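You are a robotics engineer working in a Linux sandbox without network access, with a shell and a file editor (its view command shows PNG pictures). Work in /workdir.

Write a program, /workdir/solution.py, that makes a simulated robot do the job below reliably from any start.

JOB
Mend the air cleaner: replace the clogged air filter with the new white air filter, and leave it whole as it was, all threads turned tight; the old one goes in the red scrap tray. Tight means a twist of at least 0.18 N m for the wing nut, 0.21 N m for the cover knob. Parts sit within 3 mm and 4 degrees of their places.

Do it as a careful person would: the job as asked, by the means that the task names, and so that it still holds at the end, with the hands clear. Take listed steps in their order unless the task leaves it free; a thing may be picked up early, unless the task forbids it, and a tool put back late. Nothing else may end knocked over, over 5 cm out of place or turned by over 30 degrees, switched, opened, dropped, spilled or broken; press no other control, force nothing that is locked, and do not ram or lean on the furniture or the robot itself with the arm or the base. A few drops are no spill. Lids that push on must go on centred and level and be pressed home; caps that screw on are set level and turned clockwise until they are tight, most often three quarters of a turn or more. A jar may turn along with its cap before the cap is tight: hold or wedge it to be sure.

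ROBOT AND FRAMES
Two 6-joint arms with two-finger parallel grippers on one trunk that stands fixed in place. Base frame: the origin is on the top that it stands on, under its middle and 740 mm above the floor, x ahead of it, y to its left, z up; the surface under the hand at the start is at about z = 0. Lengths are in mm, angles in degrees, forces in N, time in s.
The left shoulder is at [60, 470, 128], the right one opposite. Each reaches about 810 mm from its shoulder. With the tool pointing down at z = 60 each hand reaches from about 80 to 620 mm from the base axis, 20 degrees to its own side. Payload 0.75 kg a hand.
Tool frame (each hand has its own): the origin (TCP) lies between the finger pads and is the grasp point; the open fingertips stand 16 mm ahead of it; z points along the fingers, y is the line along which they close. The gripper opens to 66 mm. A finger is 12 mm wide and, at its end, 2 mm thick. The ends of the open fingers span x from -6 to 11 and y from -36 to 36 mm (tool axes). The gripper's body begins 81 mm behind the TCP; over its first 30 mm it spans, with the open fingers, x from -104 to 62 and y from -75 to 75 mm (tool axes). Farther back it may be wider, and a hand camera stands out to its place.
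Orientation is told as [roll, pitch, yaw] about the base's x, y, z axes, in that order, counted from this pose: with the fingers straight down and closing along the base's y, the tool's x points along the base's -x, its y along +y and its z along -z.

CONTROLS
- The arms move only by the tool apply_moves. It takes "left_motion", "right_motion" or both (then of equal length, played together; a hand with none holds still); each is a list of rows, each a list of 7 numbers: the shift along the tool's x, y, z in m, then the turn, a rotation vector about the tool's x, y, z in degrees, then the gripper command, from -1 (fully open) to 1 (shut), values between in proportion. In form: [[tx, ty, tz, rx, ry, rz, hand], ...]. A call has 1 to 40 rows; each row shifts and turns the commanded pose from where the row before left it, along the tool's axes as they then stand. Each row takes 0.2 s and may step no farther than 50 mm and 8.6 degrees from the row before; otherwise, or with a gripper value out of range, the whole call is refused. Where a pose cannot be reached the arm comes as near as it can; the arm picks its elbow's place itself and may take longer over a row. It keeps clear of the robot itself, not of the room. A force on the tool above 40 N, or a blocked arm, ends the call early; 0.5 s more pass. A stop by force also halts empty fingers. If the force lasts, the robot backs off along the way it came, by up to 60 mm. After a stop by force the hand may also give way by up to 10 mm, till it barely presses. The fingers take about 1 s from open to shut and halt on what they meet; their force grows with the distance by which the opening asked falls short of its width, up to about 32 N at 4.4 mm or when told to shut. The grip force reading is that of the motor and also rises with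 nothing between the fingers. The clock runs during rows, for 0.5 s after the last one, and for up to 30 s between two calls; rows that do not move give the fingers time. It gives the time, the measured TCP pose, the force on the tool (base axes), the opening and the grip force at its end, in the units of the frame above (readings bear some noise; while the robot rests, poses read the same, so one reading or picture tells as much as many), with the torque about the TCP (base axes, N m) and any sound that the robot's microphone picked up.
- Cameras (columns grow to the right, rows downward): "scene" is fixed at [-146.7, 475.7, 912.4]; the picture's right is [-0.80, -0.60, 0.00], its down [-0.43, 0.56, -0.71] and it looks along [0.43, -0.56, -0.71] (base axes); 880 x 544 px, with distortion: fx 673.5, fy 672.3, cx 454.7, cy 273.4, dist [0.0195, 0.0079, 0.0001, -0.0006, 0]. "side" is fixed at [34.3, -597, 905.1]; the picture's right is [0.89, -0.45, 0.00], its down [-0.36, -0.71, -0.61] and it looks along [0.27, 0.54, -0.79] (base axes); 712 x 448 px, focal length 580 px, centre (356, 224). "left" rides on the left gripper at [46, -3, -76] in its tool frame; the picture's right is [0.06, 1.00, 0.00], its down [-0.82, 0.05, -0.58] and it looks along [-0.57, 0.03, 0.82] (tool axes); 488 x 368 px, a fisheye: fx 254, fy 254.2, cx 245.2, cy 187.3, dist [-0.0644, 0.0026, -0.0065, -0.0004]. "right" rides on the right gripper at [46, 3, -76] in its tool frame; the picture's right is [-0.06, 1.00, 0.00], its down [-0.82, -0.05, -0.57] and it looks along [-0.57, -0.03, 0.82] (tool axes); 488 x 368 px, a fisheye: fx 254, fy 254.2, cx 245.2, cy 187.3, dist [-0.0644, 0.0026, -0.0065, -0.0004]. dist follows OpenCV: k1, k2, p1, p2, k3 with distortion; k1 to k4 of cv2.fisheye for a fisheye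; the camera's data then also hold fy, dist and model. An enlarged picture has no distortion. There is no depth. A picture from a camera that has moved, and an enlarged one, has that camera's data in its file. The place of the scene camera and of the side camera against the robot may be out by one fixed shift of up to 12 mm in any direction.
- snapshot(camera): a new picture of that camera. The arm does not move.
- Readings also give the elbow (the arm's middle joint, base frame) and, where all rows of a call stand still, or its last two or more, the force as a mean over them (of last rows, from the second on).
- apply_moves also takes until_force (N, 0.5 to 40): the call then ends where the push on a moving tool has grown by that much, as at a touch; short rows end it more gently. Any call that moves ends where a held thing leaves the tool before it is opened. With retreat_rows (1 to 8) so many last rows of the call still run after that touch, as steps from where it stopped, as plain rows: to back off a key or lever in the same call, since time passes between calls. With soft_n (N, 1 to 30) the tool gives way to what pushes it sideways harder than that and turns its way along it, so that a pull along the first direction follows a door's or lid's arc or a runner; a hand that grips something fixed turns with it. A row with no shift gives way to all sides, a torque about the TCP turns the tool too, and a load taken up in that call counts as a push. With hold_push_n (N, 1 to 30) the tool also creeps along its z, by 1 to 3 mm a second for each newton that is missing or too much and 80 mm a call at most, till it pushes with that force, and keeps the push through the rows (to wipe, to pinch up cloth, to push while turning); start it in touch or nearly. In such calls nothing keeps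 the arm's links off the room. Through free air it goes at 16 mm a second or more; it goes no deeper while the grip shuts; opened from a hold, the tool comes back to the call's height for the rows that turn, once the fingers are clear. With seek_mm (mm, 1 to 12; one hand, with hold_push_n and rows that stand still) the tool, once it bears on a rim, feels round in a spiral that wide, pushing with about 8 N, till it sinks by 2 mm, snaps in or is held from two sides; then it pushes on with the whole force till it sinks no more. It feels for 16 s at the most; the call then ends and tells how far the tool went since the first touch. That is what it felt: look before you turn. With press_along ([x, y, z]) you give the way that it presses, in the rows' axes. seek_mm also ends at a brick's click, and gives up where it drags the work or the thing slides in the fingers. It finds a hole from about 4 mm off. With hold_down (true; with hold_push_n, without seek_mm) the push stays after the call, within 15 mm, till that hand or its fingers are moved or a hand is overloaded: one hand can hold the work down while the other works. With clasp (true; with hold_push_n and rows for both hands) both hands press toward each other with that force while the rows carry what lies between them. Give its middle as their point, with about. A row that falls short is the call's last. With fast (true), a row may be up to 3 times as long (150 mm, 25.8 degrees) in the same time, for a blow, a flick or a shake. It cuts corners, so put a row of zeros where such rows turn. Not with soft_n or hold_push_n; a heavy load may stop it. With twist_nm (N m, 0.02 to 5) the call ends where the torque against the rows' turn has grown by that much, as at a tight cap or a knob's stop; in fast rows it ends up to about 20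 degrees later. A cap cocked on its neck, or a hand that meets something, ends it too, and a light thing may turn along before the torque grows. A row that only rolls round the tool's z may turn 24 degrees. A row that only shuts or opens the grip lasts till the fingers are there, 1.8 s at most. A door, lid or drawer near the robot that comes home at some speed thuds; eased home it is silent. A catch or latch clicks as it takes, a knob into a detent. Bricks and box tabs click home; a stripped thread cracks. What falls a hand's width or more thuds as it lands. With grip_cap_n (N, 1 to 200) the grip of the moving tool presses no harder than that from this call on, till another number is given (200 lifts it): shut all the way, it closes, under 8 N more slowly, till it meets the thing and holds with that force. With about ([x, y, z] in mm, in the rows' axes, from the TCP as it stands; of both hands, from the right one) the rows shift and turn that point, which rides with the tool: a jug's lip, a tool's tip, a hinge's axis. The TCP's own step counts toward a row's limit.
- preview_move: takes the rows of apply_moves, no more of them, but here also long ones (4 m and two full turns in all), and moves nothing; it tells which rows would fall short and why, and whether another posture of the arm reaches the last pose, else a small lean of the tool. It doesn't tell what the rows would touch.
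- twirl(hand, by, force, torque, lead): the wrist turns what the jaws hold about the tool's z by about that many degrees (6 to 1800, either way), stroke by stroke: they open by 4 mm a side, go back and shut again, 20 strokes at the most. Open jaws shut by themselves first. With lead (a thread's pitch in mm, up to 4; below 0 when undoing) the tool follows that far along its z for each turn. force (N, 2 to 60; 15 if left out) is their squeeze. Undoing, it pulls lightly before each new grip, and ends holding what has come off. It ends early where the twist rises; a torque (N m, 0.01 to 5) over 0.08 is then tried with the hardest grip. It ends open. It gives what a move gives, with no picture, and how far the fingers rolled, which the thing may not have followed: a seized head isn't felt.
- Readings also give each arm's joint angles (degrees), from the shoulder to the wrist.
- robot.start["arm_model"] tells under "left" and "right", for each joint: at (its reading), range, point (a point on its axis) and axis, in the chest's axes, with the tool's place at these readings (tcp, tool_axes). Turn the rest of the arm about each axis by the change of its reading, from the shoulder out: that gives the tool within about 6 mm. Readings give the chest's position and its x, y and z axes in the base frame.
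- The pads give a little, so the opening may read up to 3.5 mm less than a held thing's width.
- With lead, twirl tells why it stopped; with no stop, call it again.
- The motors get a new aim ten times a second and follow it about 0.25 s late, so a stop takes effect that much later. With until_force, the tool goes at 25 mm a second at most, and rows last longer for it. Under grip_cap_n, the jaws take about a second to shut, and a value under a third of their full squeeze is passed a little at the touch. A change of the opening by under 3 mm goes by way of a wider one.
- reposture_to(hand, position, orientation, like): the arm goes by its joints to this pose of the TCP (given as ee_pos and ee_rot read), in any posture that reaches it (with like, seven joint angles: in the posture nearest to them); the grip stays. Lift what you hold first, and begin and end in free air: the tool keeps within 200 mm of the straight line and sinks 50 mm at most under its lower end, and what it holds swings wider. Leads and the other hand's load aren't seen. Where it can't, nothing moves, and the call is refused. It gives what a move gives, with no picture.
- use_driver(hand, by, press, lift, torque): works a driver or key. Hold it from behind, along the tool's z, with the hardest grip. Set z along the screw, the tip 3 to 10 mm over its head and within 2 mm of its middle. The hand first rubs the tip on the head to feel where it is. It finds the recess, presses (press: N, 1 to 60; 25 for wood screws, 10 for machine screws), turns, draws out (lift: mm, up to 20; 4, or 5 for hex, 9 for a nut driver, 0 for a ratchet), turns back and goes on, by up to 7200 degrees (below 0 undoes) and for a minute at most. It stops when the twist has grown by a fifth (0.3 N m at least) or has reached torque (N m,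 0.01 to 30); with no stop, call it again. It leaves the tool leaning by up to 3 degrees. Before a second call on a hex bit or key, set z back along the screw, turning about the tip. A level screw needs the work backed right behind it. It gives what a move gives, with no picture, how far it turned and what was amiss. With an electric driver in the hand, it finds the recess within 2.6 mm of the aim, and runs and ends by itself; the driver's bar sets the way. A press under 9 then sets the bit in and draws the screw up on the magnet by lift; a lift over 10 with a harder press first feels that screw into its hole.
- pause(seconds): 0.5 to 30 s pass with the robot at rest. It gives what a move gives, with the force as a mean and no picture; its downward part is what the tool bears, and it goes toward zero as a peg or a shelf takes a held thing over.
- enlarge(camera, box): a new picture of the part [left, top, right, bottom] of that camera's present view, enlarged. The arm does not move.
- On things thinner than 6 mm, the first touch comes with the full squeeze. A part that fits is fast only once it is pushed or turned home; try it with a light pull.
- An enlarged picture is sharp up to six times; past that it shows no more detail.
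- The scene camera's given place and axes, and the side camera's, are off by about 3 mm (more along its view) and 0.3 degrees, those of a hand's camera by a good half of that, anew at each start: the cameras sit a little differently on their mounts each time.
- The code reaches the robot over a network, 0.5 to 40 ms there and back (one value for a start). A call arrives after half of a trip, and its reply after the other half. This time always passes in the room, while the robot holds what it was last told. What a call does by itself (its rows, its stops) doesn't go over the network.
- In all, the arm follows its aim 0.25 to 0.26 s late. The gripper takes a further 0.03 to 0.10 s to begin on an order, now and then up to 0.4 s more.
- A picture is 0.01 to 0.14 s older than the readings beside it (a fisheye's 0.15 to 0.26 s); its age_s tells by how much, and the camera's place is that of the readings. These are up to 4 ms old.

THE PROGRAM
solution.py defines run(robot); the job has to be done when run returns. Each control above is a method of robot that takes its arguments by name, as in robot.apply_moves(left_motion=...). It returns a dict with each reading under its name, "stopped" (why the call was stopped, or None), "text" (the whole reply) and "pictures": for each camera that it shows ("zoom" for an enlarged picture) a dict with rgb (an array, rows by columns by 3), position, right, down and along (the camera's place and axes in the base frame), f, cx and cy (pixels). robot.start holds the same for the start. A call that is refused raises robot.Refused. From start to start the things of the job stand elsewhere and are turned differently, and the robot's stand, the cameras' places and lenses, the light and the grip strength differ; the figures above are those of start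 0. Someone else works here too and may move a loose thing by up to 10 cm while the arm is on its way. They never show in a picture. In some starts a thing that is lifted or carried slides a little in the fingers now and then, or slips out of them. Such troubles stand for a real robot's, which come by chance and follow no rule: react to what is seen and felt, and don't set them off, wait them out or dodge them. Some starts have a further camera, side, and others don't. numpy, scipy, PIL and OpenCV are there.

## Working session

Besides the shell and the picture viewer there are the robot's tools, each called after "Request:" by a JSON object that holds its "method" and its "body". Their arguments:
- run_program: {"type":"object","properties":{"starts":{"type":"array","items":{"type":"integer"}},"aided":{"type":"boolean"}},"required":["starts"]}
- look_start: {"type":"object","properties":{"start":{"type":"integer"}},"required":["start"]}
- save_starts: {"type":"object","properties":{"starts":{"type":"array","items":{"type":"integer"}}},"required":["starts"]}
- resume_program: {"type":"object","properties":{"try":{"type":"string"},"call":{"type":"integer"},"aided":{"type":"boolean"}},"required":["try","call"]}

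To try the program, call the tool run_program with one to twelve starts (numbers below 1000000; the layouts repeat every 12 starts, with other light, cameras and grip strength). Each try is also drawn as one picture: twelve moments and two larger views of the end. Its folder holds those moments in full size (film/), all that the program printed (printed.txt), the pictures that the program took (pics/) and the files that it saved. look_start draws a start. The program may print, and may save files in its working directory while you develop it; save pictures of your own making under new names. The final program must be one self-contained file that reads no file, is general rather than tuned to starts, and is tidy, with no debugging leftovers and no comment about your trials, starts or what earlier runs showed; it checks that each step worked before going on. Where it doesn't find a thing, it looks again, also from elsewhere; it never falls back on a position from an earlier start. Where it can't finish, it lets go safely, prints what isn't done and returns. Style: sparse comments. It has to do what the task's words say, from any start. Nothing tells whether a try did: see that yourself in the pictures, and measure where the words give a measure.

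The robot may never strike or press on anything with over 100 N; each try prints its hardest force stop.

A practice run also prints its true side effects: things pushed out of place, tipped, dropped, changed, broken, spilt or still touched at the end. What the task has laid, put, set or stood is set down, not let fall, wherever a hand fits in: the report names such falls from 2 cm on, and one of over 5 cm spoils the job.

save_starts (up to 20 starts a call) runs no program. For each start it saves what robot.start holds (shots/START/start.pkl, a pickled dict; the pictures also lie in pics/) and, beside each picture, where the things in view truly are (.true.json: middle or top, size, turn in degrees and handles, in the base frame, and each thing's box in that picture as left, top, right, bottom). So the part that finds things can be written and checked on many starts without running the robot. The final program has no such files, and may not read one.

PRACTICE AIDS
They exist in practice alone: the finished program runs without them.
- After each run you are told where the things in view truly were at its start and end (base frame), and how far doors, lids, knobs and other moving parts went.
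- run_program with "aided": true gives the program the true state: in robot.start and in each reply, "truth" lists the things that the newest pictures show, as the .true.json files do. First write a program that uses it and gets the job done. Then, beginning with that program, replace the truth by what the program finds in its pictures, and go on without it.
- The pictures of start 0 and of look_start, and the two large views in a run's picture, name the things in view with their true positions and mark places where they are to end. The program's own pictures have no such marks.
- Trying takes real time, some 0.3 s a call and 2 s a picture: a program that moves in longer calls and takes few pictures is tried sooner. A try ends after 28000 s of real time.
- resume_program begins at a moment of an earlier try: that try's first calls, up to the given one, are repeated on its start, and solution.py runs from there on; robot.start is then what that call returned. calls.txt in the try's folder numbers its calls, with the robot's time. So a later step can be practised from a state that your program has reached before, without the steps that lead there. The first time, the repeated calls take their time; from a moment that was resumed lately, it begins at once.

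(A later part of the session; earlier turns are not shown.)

```bash
cd /workdir; wc -l src/*.py; cat src/e_job.py
```

```text
  106 src/a_geom.py
   77 src/b_models.py
  184 src/c_vision.py
   53 src/c_zmap.py
  218 src/d_hand.py
  640 src/e_job.py
 1278 total

# ---------------------------------------------------------------- the job

@dataclass(eq=False)
class Part:
    name: str
    shape: list
    seat: float = 0             # height of its foot in the cleaner
    hold: float = 0             # height of the TCP above its foot
    width: float = 0            # between the fingers
    clear: float = OPEN         # opening of the fingers that clears it
    period: float = 0           # angle after which it is gripped alike; 0 if round
    play: float = 0             # angle by which it may lie turned between the fingers
    entry: float = STUD_TIP     # height of its foot when its hole begins to guide it
    bore: float = 0             # height of that hole above its foot
    pitch: float = 0
    thread: float = 0           # how far it rises before its thread lets go
    torque: float = 0           # what the wrist must read when it is tight, friction included
    white: bool = None          # tells the two filters apart
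    frame: np.ndarray = None

    @property
    def height(self):
        return max(points[:, 2].max() for points, _ in self.shape)

    @property
    def radius(self):
        return max(norm(points[:, :2]).max() for points, _ in self.shape)

    def yaws(self, step):
        return np.arange(0, self.period or 1, step)

    def match(self, view, guess, slack, reach=16):
        match = fit(view, self.shape, guess, slack, reach)
        if self.white is not None:
            top = view.pick(view.image, view.project(carry(match.frame, revolve((21, self.height)))))
            if self.white != (np.median(top) > 0.73 * np.percentile(view.image[::4, ::4], 75)):
                return Match(guess, 0.0)
        return match


class Plate(Part):
    def match(self, view, guess, slack, reach=16):
        """After a fall it may lie upside down; the frame then points down."""
        guess = guess if guess[2, 2] > 0 else guess @ UPTURN
        match, other = (fit(view, shape, guess, slack, reach) for shape in (PLATE, UPTURNED_PLATE))
        if match.quality < min(other.quality, SURE) and other.frame[2, 3] > -8:
            return Match(other.frame @ UPTURN, other.quality)
        return match


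BENCH = ((-60, -600), (600, 600))
WORK_RANGE = 565.0
# Below this height a loose thing may be in the way.
TALLEST = 100.0
# The middle of the fingers lies this far from the TCP along the tool's x.
PAD = 2.0
MEETING_POINT = (330.0, 0.0, 330.0)


class Job:
    def __init__(self, robot):
        self.robot = robot
        self.hands = [Hand(robot, side) for side in ("left", "right")]
        self.new = Part("new filter", NEW_FILTER, seat=72, hold=44, width=54, entry=82, white=True)
        self.old = Part("clogged filter", OLD_FILTER, seat=72, hold=44, width=54, white=False)
        self.plate = Plate("filter plate", PLATE, seat=122, hold=19.5, width=22, clear=40)
        self.nut = Part("wing nut", NUT, seat=135, hold=21, width=15, clear=46, period=180, play=25,
                        pitch=1.25, thread=7.5, torque=0.33)
        self.cover = Part("cover", COVER, seat=72, hold=90, width=51, entry=87.5, bore=85)
        self.knob = Part("cover knob", KNOB, seat=160, hold=22, width=28, clear=44, period=60,
                         pitch=1.0, thread=7.0, torque=0.37)
        self.tray = Part("scrap tray", TRAY, period=180)
        fittings = [self.plate, self.nut, self.cover, self.knob]
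        self.mounted = [self.old, *fittings]
        self.todo = [*((self.remove, part) for part in fittings[::-1]), (self.scrap, self.old),
                     *((self.install, part) for part in (self.new, *fittings)), (self.recheck, self.old)]
        self.relief = Relief()
        self.cleaner = self.worker = self.fallen = None

    # ---- finding things

    def overviews(self):
        """Pictures of the bench, each with a way to make views: from the fixed cameras, then from the hands."""
        for camera in ("scene", "side"):
            if camera in self.robot.start["pictures"]:
                picture = self.robot.snapshot(camera=camera)["pictures"][camera]
                gains = white_balance(picture["rgb"])
                yield camera, picture, lambda shot: View(shot, gains, camera_pose(shot))
        for swing_in, reach in ((65, 330), (30, 260), (95, 280)):
            for hand in self.hands:
                yaw = -swing_in * np.sign(hand.shoulder[1])
                self.travel(hand, upright(hand.shoulder * [1, 1, 0], yaw) @ pose((reach, 0, 320), DOWN))
                hand.rest()
                yield hand.side, self.robot.snapshot(camera=hand.side)["pictures"][hand.side], hand.view

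    def masked(self, view, part):
        """The view, with the other parts hidden so that they are not taken for this one."""
        if part.frame is not None:
            others = [other for other in self.loose() if apart(other.frame, part.frame) > other.radius]
            for other in others + self.mounted:
                if other is not self.tray:
                    view.hide(placed(other.shape, other.frame))
        return view

    def search(self, part, step, wanted=None):
        """Where on the bench a part stands. Any other place is preferred to the one where it was missed."""
        corners = np.vstack([points for points, _ in part.shape])
        slack, found = (10, 10, 3, 0.5, 0.5, 8), []
        for camera, picture, make_view in self.overviews():
            view = self.masked(make_view(picture), part)
            guesses = scan(view, part.shape, BENCH, step, part.yaws(15), wanted, 6)
            matches = [part.match(view, guess, slack, 8) for guess in guesses]
            for rank in np.argsort([0.04 * rank - match.quality for rank, match in enumerate(matches)])[:3]:
                guess = matches[rank].frame
                pixels = view.project(carry(guess, corners))
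                middle, half = (pixels.min(0) + pixels.max(0)) / 2, np.ptp(pixels, axis=0).max() * 0.6 + 35
                box = np.clip([middle - half, middle + half], 0, view.size).astype(int).ravel().tolist()
                zoom = make_view(self.robot.enlarge(camera=camera, box=box)["pictures"]["zoom"])
                match = part.match(zoom, guess, slack, 4 * zoom.focal[0] / view.focal[0])
                if match.quality > FAIR:
                    found.append(upright(match.frame[:3, 3] * [1, 1, 0], bearing(match.frame[:3, 0])))
                    if part.frame is None or apart(found[-1], part.frame) > 25:
                        return found[-1]
        if found:
            return found[0]
        raise Failure(f"the {part.name} was not found")

    def find(self, part):
        colour = RED if part in (self.tray, self.cover) else None
        part.frame = self.search(part, np.clip(part.radius / 8, 2.5, 9), colour)

    def assembly(self, unsure=None):
        """The cleaner's shape as it now stands."""
        shape = list(BASE)
        for part in self.mounted:
            if part not in self.in_hand():
                frame = upright(UP * part.seat) if part.frame is None else inverse(self.cleaner) @ part.frame
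                shape += placed(blank(part.shape) if part is unsure else part.shape, frame)
        return shape if self.knob in self.mounted else shape + STUD

    def observe(self, hand, unsure=None):
        """Looks at the cleaner, and so learns where the hand truly is."""
        if hand.part:
            # A held part hides much of the cleaner, so the match keeps close to what the empty hand saw.
            hand.error = hand.error_when_empty
        view, shape = hand.look(), self.assembly(unsure)
        match = fit(view, shape, self.cleaner, (3, 3, 3, 1, 1, 1), 6 if hand.part else 12)
        if match.quality < GOOD and not hand.part:
            eye = pose(view.frame[:3, 3])
            guesses = [eye @ pose(rotation=turn(tilt)) @ inverse(eye) @ self.cleaner
                       for tilt in block(range(-9, 10, 3), range(-9, 10, 3), [0])]
            match = best_fit(view, shape, [match.frame, *guesses], (15, 15, 10, 4, 4, 6), 20)
        if match.quality >= FAIR:
            hand.correct(view, self.cleaner @ inverse(match.frame))
        elif not hand.part:
            raise Mishap("the cleaner was not recognised")
        return view

    def inspect(self, hand, part):
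        """Measures the topmost part on the stud. Returns how well it was seen."""
        view = self.observe(hand, unsure=part)
        if part is not self.knob:
            stud = revolve((3, part.frame[2, 3] + 0.6 * part.height), (3, STUD_TIP))
            view.hide(placed([Piece(stud, None)], self.cleaner))
        slack = (1, 1, 3, 1, 1, 10) if part.pitch else (2, 2, 3, 2, 2, 10)
        match = fit(view, part.shape, part.frame, slack, 12)
        if match.quality < SURE:
            guesses = [self.on_stud(part.seat + gap, yaw) for gap in (0, 4, 8) for yaw in part.yaws(15)]
            match = best([match, best_fit(view, part.shape, guesses, slack)])
        if match.quality < FAIR or match.frame[2, 3] < part.seat - 3:
            return 0.0
        part.frame = match.frame
        return match.quality

    def gap(self, hand, part):
        """How far the topmost part stands above its seat."""
        if self.inspect(hand, part) < FAIR:
            raise Mishap(f"the {part.name} was not seen on the stud")
        return part.frame[2, 3] - part.seat

    def spot(self, view, part, span):
        """The best match for a part that stands on the bench within span of where it was."""
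        slack = (8, 8, 4, 2, 2, 10)
        match = part.match(view, part.frame, slack)
        if match.quality < SURE:
            area = part.frame[:2, 3] + [[-span], [span]]
            guesses = scan(view, part.shape, area, np.clip(part.radius / 9, 2, 7), part.yaws(15))
            match = best(part.match(view, guess, slack) for guess in [match.frame, *guesses])
        return match

    def sight(self, hand, part):
        """Brings the hand over a part on the bench and measures where it is."""
        lowest = max(part.hold, part.height + 16) + (hand.part.hold if hand.part else 0) + 20
        for _ in range(3):
            for height, span in ((lowest + part.radius / 2, 40), (lowest + 130, 125)):
                if hand.distance(part.frame[:3, 3]) > WORK_RANGE + 25:
                    raise Mishap(f"the {part.name} is out of the {hand.side} hand's reach")
                self.travel(hand, shifted(self.grip_on_bench(hand, part), UP * (height - part.hold)))
                match = self.spot(self.masked(hand.look(), part), part, span)
                if match.quality > GOOD:
                    moved = apart(match.frame, part.frame)
                    part.frame = match.frame
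                    if span < 100 and moved < 30:
                        return
                    break
            else:
                self.retreat(hand)
                self.find(part)
        raise Mishap(f"the {part.name} was not seen from near")

    def in_tray(self, part):
        hand = self.reaching(self.worker, self.tray)
        self.sight(hand, self.tray)
        self.sight(self.reaching(hand, part), part)
        return (np.abs(inverse(self.tray.frame) @ part.frame)[:3, 3] < (40, 55, 14)).all()

    def survey(self):
        for camera in ("scene", "side"):
            picture = self.robot.start["pictures"].get(camera)
            if picture:
                self.relief.carve(View(picture, white_balance(picture["rgb"]), camera_pose(picture)))
        self.cleaner = self.search(Part("air cleaner", self.assembly(), period=360), 7, RED)
        for part in self.mounted:
            part.frame = self.cleaner @ upright(UP * part.seat)
        self.find(self.new)
        self.find(self.tray)
        self.worker = self.nearest(self.cleaner)
        self.calibrate(self.worker)

    def calibrate(self, hand):
        """Looks all round from over the cleaner, to learn where the hand truly is and where there is room."""
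        for wrist in (0, -120, 120):
            self.travel(hand, self.over_cleaner(hand, 235, wrist))
            view, shape = self.observe(hand), self.assembly()
            # Which end of the base is the long one is hard to tell from afar.
            ends = [self.cleaner, self.cleaner @ upright((0, 0, 0), 180)]
            self.cleaner = max(ends, key=lambda end: fit(view, shape, end, (3, 3, 3, 1, 1, 1), 12).quality)
            self.relief.carve(hand.view(self.robot.snapshot(camera=hand.side)["pictures"][hand.side]))

    # ---- getting about

    def nearest(self, frame):
        return min(self.hands, key=lambda hand: hand.distance(frame[:3, 3]))

    def other(self, hand):
        return self.hands[hand is self.hands[0]]

    def reaching(self, hand, part):
        """This hand if it reaches the part, else the nearest one."""
        return hand if hand.distance(part.frame[:3, 3]) <= WORK_RANGE else self.nearest(part.frame)

    def in_hand(self):
        return [hand.part for hand in self.hands]

    def loose(self):
        parts = (self.tray, self.new, self.old, self.plate, self.nut, self.cover, self.knob)
        return [part for part in parts if part.frame is not None and part not in self.mounted + self.in_hand()]

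    def heights(self, margin, without=None):
        shapes = [placed(part.shape, part.frame) for part in self.loose() if part is not without]
        if self.cleaner is not None:
            shapes.append(placed(self.assembly(), self.cleaner))
        return self.relief.heights(sum(shapes, []), margin)

    def travel(self, hand, target):
        """Goes to the target over whatever lies between, with the other hand out of the way."""
        if target is not hand.home and apart(self.other(hand).pose, self.other(hand).home) > 40:
            self.retreat(self.other(hand))
        if tilt_of(hand.pose) > 50:
            hand.follow(line(hand.aim, hand.aim @ pose(-60 * UP), 10))
            hand.move(hand.home)
        start, end = hand.pose[:3, 3], target[:3, 3]
        foot = -hand.part.hold if hand.part else -16
        if apart(hand.pose, target) > 25 or abs(hand.wrist_at(target) - hand.wrist) > 30:
            underside = revolve((0, foot), (20, foot), (40, foot), (60, 15), (80, 45), (100, 81), (128, 81), n=24)
            swept = np.linspace(start, end, 40)[:, None] * [1, 1, 0] + underside
            level = np.clip((self.heights(10)(swept) - underside[:, 2]).max() + 20, TALLEST - foot, 300)
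            if start[2] < level - 3:
                hand.move(shifted(hand.pose, UP * (level - start[2])))
            above = shifted(target, UP * max(0, max(level, start[2] - 60) - end[2]))
            hand.turn_to(above)
            hand.move(above)
            hand.lag = change_between(hand.reading, hand.aim)
        unsure = min(TALLEST - foot, hand.pose[2, 3]) - end[2]
        hand.move(shifted(target, UP * max(unsure, 0)))
        if unsure > 0 and hand.feel(-unsure, force=11):
< truncated lines 296-325 >
...ngs."""
        return sum(weight * np.clip(self.heights(margin, without)(hulls) - hulls[..., 2], 0, 30).sum(-1)
                   for margin, weight in ((0, 4), (15, 1.5), (35, 0.5)))

    def roomiest(self, hand, tools, without=None):
        crowding = self.crowding(np.array([carry(tool, HAND_HULL) for tool in tools]), without)
        return tools[np.argmin(crowding + [abs(hand.wrist_at(tool)) / 10 + 22 * tilt_of(tool) for tool in tools])]

    def grip_on_bench(self, hand, part):
        """The roomiest grip on a loose part. Outside the tray, the tool may lean away from something tall."""
        place, yaw = part.frame[:3, 3], bearing(part.frame[:3, 0])
        grips = self.grips(hand, part, upright(place, yaw))
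        if apart(part.frame, self.tray.frame) > self.tray.radius:
            leans = [pose(8 * UP, turn((0, angle, 0))) @ pose(-8 * UP) for angle in (-20, 20)]
            for play in {-part.play, 0, part.play}:
                grips += [grip @ lean for grip in self.grips(hand, part, upright(place, yaw + play)) for lean in leans]
        return self.roomiest(hand, grips, part)

    def free_place(self, part, hands, near):
        """A bare place on the bench where these hands can set a part down and take it up again."""
        places = block(np.arange(100, 490, 10), np.arange(-500, 510, 10), [0])
        for hand in hands:
            places = places[(hand.distance(places) > 220) & (hand.distance(places) < WORK_RANGE)]
        places = places[self.heights(part.radius + 5)(places) == 0]
        if not len(places):
            raise Failure(f"there is no room to set the {part.name} down")
        hulls = [carry(upright(UP * part.hold, yaw) @ pose(rotation=DOWN), HAND_HULL) for yaw in range(0, 360, 15)]
        reach = hands[0].distance(places)
        cost = norm(places - near) + 0.3 * reach + 2 * np.maximum(reach - 490, 0)
        cost += self.crowding(places[:, None, None] + hulls).min(1)
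        cost += sum(120 * (self.heights(part.radius + margin)(places) > 0) for margin in (15, 25, 40))
        # The strip that both hands reach is kept free for passing parts over.
        cost += 150 * (self.other(hands[0]).distance(places) < WORK_RANGE + 50 + 1.5 * part.height)
        return places[np.argmin(cost)]

    # ---- handling parts

    def grip(self, hand, part, target):
        """Closes on a part from wherever the open hand stands over it."""
        if hand.pose[2, 3] > target[2, 3] + 5:
            above = target @ pose(-UP * (part.height + 22 - part.hold))
            hand.opening = part.clear
            hand.turn_to(above)
            hand.approach(above)
            hand.feel(target[2, 3] - hand.pose[2, 3], force=8, way=target[:3, 2])
            if hand.pose[2, 3] > target[2, 3] + 4:
                hand.rise(30)
                raise Mishap(f"the fingers did not get round the {part.name}")
        else:
            hand.turn_to(target)
            if norm(change_between(hand.pose, target) * [1, 1, 0.7, 0.5, 0.5, 0.1]) > 1.5:
                hand.approach(target, 0.9)
        if not hand.close_on(part):
            hand.rise(30)
            raise Mishap(f"the fingers missed the {part.name}")

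    def pick_up(self, hand, part):
        hand.opening = OPEN
        self.sight(hand, part)
        if part.frame[2, 2] < 0:
            self.turn_over(hand, part)
            self.sight(hand, part)
        self.grip(hand, part, self.grip_on_bench(hand, part))
        hand.rise(20)

    def set_down(self, hand, place):
        part = hand.part
        options = [hand.tool_for(upright(place, yaw)) for yaw in range(0, 360, 15)]
        tool = self.roomiest(hand, [option for option in options if abs(hand.wrist_at(option)) < 150])
        yaw = bearing((tool @ hand.grasp)[:3, 0])
        self.travel(hand, shifted(tool, UP * 45))
        hand.look()
        hand.approach(hand.tool_for(upright(place + UP * 22, yaw)), 2.5)
        if not hand.feel(-50) or hand.held[2, 3] > place[2] + 14:
            self.relief.occupy(place, 30, 30)
            hand.rise(30)
            raise Mishap(f"the {part.name} did not come to stand")
        hand.release()
        hand.rise(part.height - part.hold + 45)

    def turn_over(self, giver, plate):
        """Holds the upturned plate out by its rim; the other hand takes it by its boss and sets it down."""
        taker, side = self.other(giver), np.sign(giver.shoulder[1])
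        by_rim = Part(plate.name, UPTURNED_PLATE, hold=21, width=56, frame=plate.frame @ UPTURN)
        self.grip(giver, by_rim, self.grip_on_bench(giver, by_rim))
        self.retreat(giver)
        giver.move(pose(MEETING_POINT, turn((-90 * side, 0, 0)) @ DOWN @ turn(-90 * side * UP)))
        held, facing = giver.held @ UPTURN, turn((90 * side, 0, 0))
        frame = pose(held[:3, 3], swing(facing[:, 2], held[:3, 2]) @ facing)
        taker.opening = OPEN
        for distance in (60, 18, 1.5):
            taker.approach(frame @ pose((PAD, 0, plate.hold + distance), DOWN), 1.2)
            guesses = [frame @ pose(offset) for offset in block(range(-24, 25, 12), range(-24, 25, 12), [0])]
            frame, quality = best_fit(taker.look(), PLATE, guesses, (8, 8, 8, 5, 5, 1), 30)
            if quality < FAIR:
                raise Mishap(f"the {taker.side} hand did not see the {plate.name}")
        plate.frame = frame
        if not taker.close_on(plate):
            raise Mishap(f"the {taker.side} hand missed the {plate.name}")
        giver.release()
        self.set_down(taker, self.free_place(plate, [giver, taker], frame[:3, 3] * [1, 0, 0]))

    def fetch(self, hand, part):
        """Gets a loose part into this hand; the other hand brings it over if it is out of reach."""
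        helper = self.other(hand)
        if part not in self.in_hand() and hand.distance(part.frame[:3, 3]) > WORK_RANGE:
            self.pick_up(helper, part)
        if helper.part is part:
            self.set_down(helper, self.free_place(part, [hand, helper], part.frame[:3, 3] * [1, 0, 0]))
        if hand.part is not part:
            self.pick_up(hand, part)
        if hand.askew:
            self.set_down(hand, self.free_place(part, [hand], self.cleaner[:3, 3]))
            self.pick_up(hand, part)

    def grip_on_stud(self, hand, part, wrist):
        """Grips the topmost part with the wrist as near to this angle as can be."""
        frame = part.frame
        if tilt_of(frame) < 6:
            centre = self.cleaner[:3, 3] if part.pitch else carry(frame, UP * part.hold)
            frame = upright([*centre[:2], frame[2, 3]], bearing(frame[:3, 0]))
        grips = self.grips(hand, part, frame)
        self.grip(hand, part, min(grips, key=lambda grip: abs(hand.wrist_at(grip) - wrist)))

    def undo(self, hand, part, turns):
        while turns > 0:
            self.grip_on_stud(hand, part, WRIST_SPAN)
            angle = WRIST_SPAN + hand.wrist
            hand.roll(-angle, rise=angle / 360 * part.pitch)
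            hand.release()
            self.gap(hand, part)
            turns -= (angle - part.play) / 360

    def take_off(self, part):
        """Lifts the topmost part off the stud, undoing its thread first if it has one."""
        hand = self.worker
        self.hover(hand, part)
        gap = self.gap(hand, part)
        if part.pitch:
            self.undo(hand, part, max(part.thread - max(gap, 0), 0) / part.pitch + 0.5)
        for force in (13, 17, 21):
            self.grip_on_stud(hand, part, hand.wrist_at(self.over_cleaner(hand, 0)))
            hand.rise(4)
            if not hand.feel(10, force):
                break
            hand.rise(-4)
            hand.release()
            self.gap(hand, part)
            self.undo(hand, part, 1 if part.pitch else 0)
        else:
            raise Mishap(f"the {part.name} does not come off")
        hand.rise(STUD_TIP + 18 - hand.held[2, 3])
        self.mounted.remove(part)

    def line_up(self, hand, target, tolerance):
        """Brings the held part to the target, till its hole is seen within tolerance of the target's axis."""
        for _ in range(4):
            hand.approach(hand.tool_for(target), 0.4)
            self.observe(hand)
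            if hand.askew:
                raise Mishap(f"the {hand.part.name} has turned in the fingers")
            if apart(hand.held @ pose(UP * hand.part.bore), target) < tolerance and tilt_of(hand.held) < 1.2:
                break

    def put_on(self, part):
        """Lowers the held part over the stud till it rests."""
        hand = self.worker
        yaw = bearing((self.over_cleaner(hand, 0) @ hand.grasp)[:3, 0])
        self.travel(hand, hand.tool_for(self.on_stud(STUD_TIP + 25, yaw)))
        self.observe(hand)
        if part.entry < STUD_TIP:
            self.line_up(hand, self.on_stud(STUD_TIP + 7, yaw), 2)
            if hand.feel(part.entry + 10 - STUD_TIP, force=11):
                hand.rise(15)
                raise Mishap(f"something is in the {part.name}'s way")
        rest = part.seat + part.thread
        for x, y in ((0, 0), (0, 0), (2, 0), (-2, 0), (0, 2), (0, -2)):
            target = shifted(self.on_stud(part.entry + 7, yaw), (x, y, 0))
            self.line_up(hand, target, 0.6)
            hand.feel(part.seat - part.entry - 19)
            if hand.held[2, 3] < rest + max((part.entry - rest) / 4, 2.5):
                hand.release()
                self.mounted.append(part)
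                return
            hand.move(hand.tool_for(shifted(target, 5 * UP)))
        raise Mishap(f"the {part.name} does not go onto the stud")

    def tighten(self, part):
        """Screws a part down. Returns the torque that it held, or 0 if it never came tight."""
        hand = self.worker
        turns = self.gap(hand, part) / part.pitch + 3
        while turns > 0:
            self.grip_on_stud(hand, part, -WRIST_SPAN)
            hand.rise(-2)
            angle = WRIST_SPAN - hand.wrist
            stopped = hand.roll(angle, rise=-angle / 360 * part.pitch, rate=10, twist_nm=part.torque - 0.05)
            torque = hand.twist_to(part.torque) if stopped else 0
            hand.release()
            if torque >= part.torque:
                return torque
            hand.rise(2)
            self.gap(hand, part)
            turns -= angle / 360
        return 0

    # ---- the steps; each goes on from whatever state a mishap has left

    def remove(self, part):
        hand = self.worker
        if part in self.mounted:
            self.take_off(part)
        if hand.part:
            self.set_down(hand, self.free_place(part, [hand], self.cleaner[:3, 3]))

    def scrap(self, part):
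        if part in self.mounted:
            self.take_off(part)
        hand = self.reaching(self.worker, self.tray)
        self.fetch(hand, part)
        self.sight(hand, self.tray)
        self.set_down(hand, self.tray.frame[:3, 3] + 4 * UP)
        if not self.in_tray(part):
            raise Mishap(f"the {part.name} is not in the tray")

    def recheck(self, part):
        """Someone may have moved the scrapped part in the meantime."""
        if part in self.in_hand() or not self.in_tray(part):
            self.scrap(part)

    def install(self, part):
        hand = self.worker
        if part in self.mounted:
            self.hover(hand, part)
        else:
            self.fetch(hand, part)
            self.put_on(part)
        torque = self.tighten(part) if part.pitch else 0
        hand.rise(30)
        self.hover(hand, part)
        off = np.hypot(self.gap(hand, part), apart(part.frame, self.cleaner))
        if torque < part.torque or off > 2.5 or tilt_of(part.frame) > 3:
            self.take_off(part)
            raise Mishap(f"the {part.name} did not sit right")
        print(f"{part.name}: {off:.1f} mm off its seat" + (f", tight at {torque:.2f} N m" if torque else ""))

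    def recover(self):
        """Lets go of what is on the stud, and finds a part that has slipped out of the fingers."""
        for hand in self.hands:
            part = hand.part
            if hand.slipped:
                hand.rest(1.0)
                hand.girth, hand.slipped = hand.width, False
                on_stud = apart(hand.pose, self.cleaner) < 15 and hand.pose[2, 3] < STUD_TIP + 16
                if hand.width < 2 or on_stud:
                    hand.release()
                    hand.rise(25)
                    self.fallen = hand, part
            elif part in self.mounted:
                hand.feel(part.seat - hand.held[2, 3] - 5)
                hand.release()
            elif part and part.shape is UPTURNED_PLATE:
                self.set_down(hand, self.free_place(part, [hand], self.cleaner[:3, 3]))
                self.plate.frame = part.frame @ UPTURN
        if self.fallen:
            self.locate(*self.fallen)
            self.fallen = None

    def locate(self, hand, part):
        """Looks for a fallen part on the stud, then on the bench."""
        yaw = bearing(part.frame[:3, 0])
        below = upright(part.frame[:3, 3] * [1, 1, 0], yaw)
        if apart(below, self.cleaner) < 25:
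            part.frame = self.on_stud(part.seat + 10, yaw)
            self.mounted = [*(other for other in self.mounted if other is not part), part]
            self.hover(hand, part)
            if self.inspect(hand, part) > GOOD:
                return
            self.mounted.remove(part)
        part.frame = below
        if apart(below, self.cleaner) < 130:
            self.retreat(hand)
            self.find(part)
        self.sight(self.reaching(hand, part), part)

    def persist(self, step, *args):
        for _ in range(6):
            try:
                self.recover()
                return step(*args)
            except Mishap as mishap:
                print(f"Trying again: {mishap}")
        raise Failure("too many tries went wrong")

    def mend(self):
        if self.worker is None:
            self.persist(self.survey)
        while self.todo:
            self.persist(*self.todo[0])
            del self.todo[0]

    def withdraw(self):
        """Sets down what is held and takes the hands clear."""
        for hand in self.hands:
            with suppress(Failure, Mishap, self.robot.Refused):
                if hand.part and not hand.slipped and hand.part not in self.mounted:
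                    self.set_down(hand, self.free_place(hand.part, [hand], hand.pose[:3, 3]))
            with suppress(Mishap, self.robot.Refused):
                if hand.part and not hand.slipped:
                    hand.feel(-hand.held[2, 3] - 10)
            if hand.part:
                hand.release()
        for hand in self.hands:
            with suppress(Mishap, self.robot.Refused):
                self.retreat(hand)


def run(robot):
    job = Job(robot)
    try:
        job.mend()
    except (Failure, robot.Refused) as failure:
        print(f"Stopped: {failure}.")
        print("Not done:", ", ".join(f"{step.__name__} the {part.name}" for step, part in job.todo))
    job.withdraw()
```

```bash
cd /workdir; cat src/a_geom.py src/b_models.py
```

```text
"""Replace the filter of the air cleaner.

The hand cameras are matched against models of the cleaner and its parts. That tells where a hand truly is and
how a part sits in it, so each part can be brought onto the stud although the arm readings are off.
Lengths are in mm, angles in degrees, poses are 4 x 4 matrices.
"""
from collections import namedtuple
from contextlib import suppress
from dataclasses import dataclass

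import cv2
import numpy as np
from scipy.ndimage import gaussian_filter1d
from scipy.spatial.transform import Rotation

UP = np.array([0.0, 0.0, 1.0])
DOWN = np.diag([-1.0, 1.0, -1.0])


class Failure(Exception):
    """The job cannot go on."""


class Mishap(Exception):
    """A step went wrong and can be tried again."""


# ---------------------------------------------------------------- geometry

def norm(v):
    return np.linalg.norm(v, axis=-1)


def unit(v):
    return v / (norm(v)[..., None] + 1e-12)


def wrap(angle, period=360.0):
    return (angle + period / 2) % period - period / 2


def turn(vector):
    return Rotation.from_rotvec(vector, degrees=True).as_matrix()


def turn_vector(matrix):
    return Rotation.from_matrix(matrix).as_rotvec(degrees=True)


def swing(a, b):
    """The shortest turn that takes direction a to direction b."""
    axis = np.cross(a, b)
    return turn(unit(axis) * np.degrees(np.arctan2(norm(axis), a @ b)))


def bearing(v):
    return np.degrees(np.arctan2(v[1], v[0]))


def pose(position=(0, 0, 0), rotation=np.eye(3)):
    out = np.eye(4)
    out[:3, :3], out[:3, 3] = rotation, position
    return out


def upright(position, yaw=0.0):
    return pose(position, turn(UP * yaw))


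def shifted(frame, shift):
    return pose(frame[:3, 3] + shift, frame[:3, :3])


def inverse(frame):
    return pose(-frame[:3, :3].T @ frame[:3, 3], frame[:3, :3].T)


def carry(frame, points):
    return np.asarray(points, float) @ frame[:3, :3].T + frame[:3, 3]


def apart(a, b):
    """How far two frames lie apart, seen from above."""
    return norm((a - b)[:2, 3])


def tilt_of(frame):
    return np.degrees(np.arccos(min(1.0, abs(frame[2, 2]))))


def nudged(frame, change):
    """The frame shifted, and turned about its own origin, by a change given in the base's axes."""
    return pose(frame[:3, 3] + change[:3], turn(change[3:]) @ frame[:3, :3])


def change_between(start, end):
    return np.r_[end[:3, 3] - start[:3, 3], turn_vector(end[:3, :3] @ start[:3, :3].T)]


def line(start, end, step=30.0):
    """Poses that lead straight from start to end, a row apart."""
    change = change_between(start, end)
    count = int(max(norm(change[:3]) / step, norm(change[3:]) / 7)) + 1
    return [nudged(start, change * (k + 1) / count) for k in range(count)]


# ---------------------------------------------------------------- models

# Colour of a surface against its surroundings, as weights of red, green and blue.
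ANY = np.zeros(3)
LIGHT = np.full(3, 1 / 3)
DARK = -LIGHT
RED = np.array([0.7, -0.7, 0.0])
ORANGE = np.array([0.7, 0.0, -0.7])
BRASS = np.array([0.3, 0.5, -0.8])

# A shape is a list of convex pieces. Later pieces hide earlier ones, and one without colour only hides.
# Brass pieces make one body, with no edges between them.
Piece = namedtuple("Piece", "points colour")


def revolve(*profile, n=60):
    angle = np.arange(n) * 2 * np.pi / n
    return np.vstack([np.c_[r * np.cos(angle), r * np.sin(angle), np.full(n, z)] for r, z in profile])


def block(xs, ys, zs):
    return np.array([(x, y, z) for x in xs for y in ys for z in zs], float)


def lobed(*profile):
    points = revolve(*profile, n=72)
    points[:, :2] *= 1 + 0.08 * np.cos(6 * np.arctan2(points[:, 1:2], points[:, :1]))
    return points


def wing(sign):
    outline = ((7, 2.4), (15.2, 4.6), (16.2, 6), (17.7, 15.4), (17.1, 17.3), (16, 17.9), (11.4, 17.9), (6, 10))
    return np.array([(sign * x, y, z) for y in (-1.85, 1.85) for x, z in outline])


def fingers(width):
    outline = ((8, 0, 17), (-1.2, 0, 17), (-14, 0, -58), (13, 0, -58), (9, 3, 17), (17, 45, -25), (-14, 45, -58))
    return [Piece(np.array([(x, sign * (width / 2 + y), z) for x, y, z in outline]), None) for sign in (-1, 1)]


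def fingertips(width):
    """The tips and far edges of the fingers' inner faces, which stand out against the bench."""
    outline = ((8, 17), (-1.2, 17), (-6.3, -15), (8, -15))
    faces = [Piece(np.array([(x, y, z) for x, z in outline]), DARK) for y in (-width / 2, width / 2)]
    return faces + fingers(width + 3)


def placed(shape, frame):
    return [Piece(carry(frame, points), colour) for points, colour in shape]


def blank(shape):
    return [Piece(points, None) for points, _ in shape]


STUD_TIP = 172.5
BASE = [Piece(block((-50, 50), (-120, 70), (0, 6)), ORANGE),
        Piece(block((-38, 38), (-105, -92), (6, 65)), None),
        Piece(block((-29, 29), (-93, 0), (20, 58)), None),
        Piece(revolve((45, 68), (45, 78)), DARK)]
STUD = [Piece(revolve((3, 160), (3, 171.5), (1.9, STUD_TIP), n=20), ANY), Piece(revolve((1.9, STUD_TIP)), ANY)]
FILTER_BODY = [Piece(revolve((27, 0), (27, 2)), ANY), Piece(revolve((25, 3), (25, 47)), None)]
OLD_FILTER = FILTER_BODY + [Piece(revolve((27, 48), (27, 50)), ANY), Piece(revolve((15.3, 50)), ANY)]
NEW_FILTER = FILTER_BODY + [Piece(revolve((27, 48), (27, 50)), LIGHT), Piece(revolve((15.3, 50)), DARK)]
PLATE = [Piece(revolve((28, 0), (28, 2)), ANY), Piece(revolve((11, 2), (11, 13)), ANY),
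         Piece(revolve((11, 13)), ANY), Piece(revolve((4.5, 13)), ANY)]
UPTURNED_PLATE = [Piece(revolve((28, 11), (28, 13)), ANY), Piece(revolve((5.5, 13)), DARK)]
UPTURN = pose(13 * UP, DOWN)
NUT = [Piece(revolve((7.8, 0), (6.9, 10.1)), BRASS), Piece(revolve((4.2, 10.1)), -BRASS),
       Piece(wing(1), BRASS), Piece(wing(-1), BRASS)]
COVER = [Piece(revolve((39.9, 0), (39.9, 64), (36.5, 68)), RED), Piece(revolve((39.9, 64)), ANY),
         Piece(revolve((26, 67.5), (26, 86.7), (24.5, 88)), ANY), Piece(revolve((4, 88)), DARK)]
KNOB = [Piece(lobed((14.9, 8.6), (14.8, 18.3), (12.7, 21)), ANY), Piece(revolve((6.25, 21)), ORANGE),
        Piece(revolve((3.2, 21)), DARK)]
TRAY = [Piece(np.vstack([revolve((8, 0), (12, 35), n=24) + at for at in block((-47, 47), (-62, 62), [0])]), RED)]
```

```bash
cd /workdir; cat src/d_hand.py
```

```text
# ---------------------------------------------------------------- hands

OPEN = 66.0
ARM_REACH = 598.0
WRIST_SPAN = 158.0
WRIST_CENTRE = np.array([0.0, 0.0, -200.0])
LOOK_BOX = [120, 0, 370, 250]
# Points on the underside of the fingers and of the gripper's body, in the tool's frame.
HAND_HULL = np.vstack([block((-6, 11), (-36, 36), [16]), block((-15, 15), (-56, 56), [-15]),
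                       block((-15, 15), (-75, 75), [-45]), block(np.linspace(-104, 62, 7), (-75, -25, 25, 75), [-81])])


class Hand:
    """One arm. Its pose is its reading put right by what its camera has seen."""

    def __init__(self, robot, side):
        start = robot.start
        self.robot, self.side = robot, side
        self.shoulder = np.add(start["chest position"], start["arm_model"][side]["point"][1])
        self.note(start)
        self.aim = self.reading
        self.home = pose(self.shoulder * [1, 1, 0] + [240, 0, 330], DOWN)
        self.opening = OPEN
        self.eye = self.given_eye = inverse(self.reading) @ camera_pose(start["pictures"][side])
        self.eye_shifts = []
        self.gains = None
        self.error = self.error_when_empty = np.zeros(6)
        self.lag = np.zeros(6)
        self.part = self.grasp = None
        self.girth, self.slipped, self.askew = 0.0, False, False

    def note(self, reply):
        rotation = Rotation.from_euler("xyz", reply[self.side + "_ee_rot"], degrees=True).as_matrix()
        self.reading = pose(reply[self.side + "_ee_pos"], rotation @ DOWN)
        self.width = reply[self.side + "_gripper_width"]
        self.twist = -np.dot(reply[self.side + "_ft_torque"], self.reading[:3, 2])

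    def rest(self, seconds=0.6):
        self.note(self.robot.pause(seconds=seconds))

    @property
    def pose(self):
        return nudged(self.reading, self.error)

    @property
    def wrist(self):
        return self.wrist_at(self.reading)

    @property
    def held(self):
        return self.pose @ self.grasp

    @property
    def friction(self):
        """The force that the joints of a nearly straight arm add to the reading."""
        return np.interp(norm(carry(self.reading, WRIST_CENTRE) - self.shoulder), (555, 590), (0, 7))

    def correct(self, view, correction):
        """Takes on that the view was truly taken from a corrected pose."""
        self.error = change_between(self.reading, correction @ self.pose)
        view.frame = correction @ view.frame
        if not self.part:
            self.error_when_empty = self.error

    def distance(self, point):
        return norm((point - self.shoulder)[..., :2])

    def wrist_at(self, frame):
        return wrap(bearing(frame[:3, 3] - self.shoulder) - bearing(-frame[:3, 0]))

    def aim_for(self, target):
        """The command that brings the tool to a true pose, leaning outward if it lies too far off."""
        aim = nudged(nudged(target, -self.error), self.lag)
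        axis = unit(np.cross(aim[:3, 3] - self.shoulder, UP))
        for _ in range(45):
            if norm(carry(aim, WRIST_CENTRE) - self.shoulder) > ARM_REACH:
                aim = nudged(aim, np.r_[0, 0, 0, axis])
        return aim

    def follow(self, path, **guard):
        """Moves the aim through these poses. Returns whether the guard stopped it; any other stop is raised."""
        for first in range(0, len(path), 40):
            frames = [self.aim, *path[first:first + 40]]
            steps = [inverse(a) @ b for a, b in zip(frames, frames[1:])]
            rows = [np.r_[s[:3, 3] / 1000, turn_vector(s[:3, :3]), 1 - 2 * self.opening / OPEN].tolist() for s in steps]
            reply = self.robot.apply_moves(**{self.side + "_motion": rows}, **guard)
            self.note(reply)
            self.aim, stop = frames[-1], reply["stopped"]
            if stop and "now the measured" in reply["text"]:
                self.aim = self.reading
            elif stop:
                passed = [frame for a, b in zip(frames, frames[1:]) for frame in line(a, b, 0.3)]
                self.aim = min(passed, key=lambda frame: norm(change_between(frame, self.reading)))
            elif "out of reach" in reply["text"]:
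                self.aim = nudged(self.reading, self.lag)
            if self.part and self.width < self.girth - 5:
                self.slipped = True
                raise Mishap(f"the {self.part.name} slipped")
            if stop and "asked" not in stop:
                raise Mishap(f"the {self.side} hand was stopped")
            if stop:
                return True
        return False

    def move(self, target):
        self.follow(line(self.aim, self.aim_for(target), 25 if self.part else 35))

    def rise(self, height):
        self.follow(line(self.aim, shifted(self.aim, UP * height), 10))

    def roll(self, angle, rise=0.0, rate=23.0, **guard):
        count = int(abs(angle) / rate) + 1
        step = pose(-UP * rise / count, turn(UP * angle / count))
        return self.follow([self.aim @ np.linalg.matrix_power(step, k + 1) for k in range(count)], **guard)

    def turn_to(self, target):
        angle = self.wrist_at(self.aim_for(target)) - self.wrist_at(self.aim)
        if abs(angle) > 12:
            self.roll(angle)

    def approach(self, target, tolerance=0.6):
        """Comes down on the target, each time the same way so that friction acts alike, till it is met."""
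        for attempt, leeway in enumerate((1, 1, 1, 2, 3, 4, 5)):
            aim = self.aim_for(target)
            above = shifted(aim, 14 * UP + 4 * unit(np.cross(UP, aim[:3, 3] - self.shoulder)))
            self.follow([*line(self.aim, above, 20), *line(above, aim, 5), aim])
            self.lag += (0.7 if attempt else 1) * (change_between(self.reading, self.aim) - self.lag)
            miss = change_between(self.pose, target)
            if norm(miss * [1, 1, 0.5, 0.5, 0.5, 0.15]) < tolerance * leeway:
                break

    def feel(self, rise, force=5.0, way=UP):
        """Goes up or down by so much. Returns whether something held it back on the way."""
        goal = self.pose[2, 3] + rise
        for _ in range(6):
            before = self.pose[2, 3]
            if (goal - before) * np.sign(rise) < 0.8:
                break
            end = shifted(self.aim, way / way[2] * (goal - before))
            stopped = self.follow([*line(self.aim, end, 5), end], until_force=force + self.friction)
            if stopped and abs(before - self.pose[2, 3]) < 1:
                return True
        return False

    def twist_to(self, torque):
        """Turns on in small steps till the wrist reads this torque at rest. Returns the highest reading."""
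        highest = 0.0
        while highest < torque and self.wrist < WRIST_SPAN + 6:
            self.roll(4)
            self.rest()
            if self.twist < highest - 0.1:
                break
            highest = max(highest, self.twist)
        return highest

    def set_jaws(self, opening):
        self.opening = opening
        self.follow([self.aim])

    def close_on(self, part):
        self.set_jaws(0)
        if not -4.5 < self.width - part.width < 3:
            self.set_jaws(part.clear)
            return False
        self.part, self.grasp, self.girth = part, inverse(self.pose) @ part.frame, self.width
        self.askew = tilt_of(self.grasp) > 10
        return True

    def release(self):
        part, self.part = self.part, None
        part.frame = self.held
        self.set_jaws(part.clear)
        # After a stop on torque, only the free wrist shows how far the aim has turned.
        yaw = change_between(self.aim, self.reading)[5]
        if abs(yaw) > 1.5:
            self.aim = nudged(self.aim, np.r_[0, 0, 0, UP * yaw])

    def tool_for(self, frame):
        """The pose of the tool that puts the held part at this frame."""
        return frame @ inverse(self.grasp)

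    def view(self, picture):
        if self.gains is None:
            self.gains = white_balance(picture["rgb"])
        view = View(picture, self.gains, self.pose @ self.eye)
        view.hide(placed(fingers(self.width), self.pose))
        return view

    def place_eye(self, picture):
        """Tells from the open fingers in a picture how far the camera sits off its given place."""
        view = View(picture, 1.0, self.given_eye)
        match = fit(view, fingertips(self.width), np.eye(4), (3, 3, 3, 0.02, 0.02, 0.02), 20)
        if match.quality > 0.7:
            self.eye_shifts.append(match.frame[:3, 3])
            self.eye = shifted(self.given_eye, -np.median(self.eye_shifts, 0))

    def look(self):
        """An enlarged picture taken at rest. It also tells how a held part sits in the fingers."""
        self.rest()
        picture = self.robot.enlarge(camera=self.side, box=LOOK_BOX)["pictures"]["zoom"]
        if self.width > OPEN - 1 and len(self.eye_shifts) < 3:
            self.place_eye(picture)
        view = self.view(picture)
        if self.part:
            shape = self.part.shape
            match = fit(view, shape, self.held, (3, 3, 3, 2, 2, 6))
            if match.quality < SURE:
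                yaws = (-25, 0, 25) if self.part.period else (0,)
                slid = [self.pose @ pose((0, 0, z), turn((0, lean, 0))) @ self.grasp @ upright((0, 0, 0), yaw)
                        for z in (0, 5, 10) for lean in (-8, 0, 8) for yaw in yaws]
                other = best_fit(view, shape, slid, (4, 4, 4, 5, 5, 8), 20)
                match = other if other.quality > match.quality + 0.04 else match
            if match.quality >= FAIR:
                self.grasp = inverse(self.pose) @ match.frame
            self.askew = match.quality < FAIR or tilt_of(self.grasp) > 10
            view.hide(placed(shape, self.held))
        return view
```

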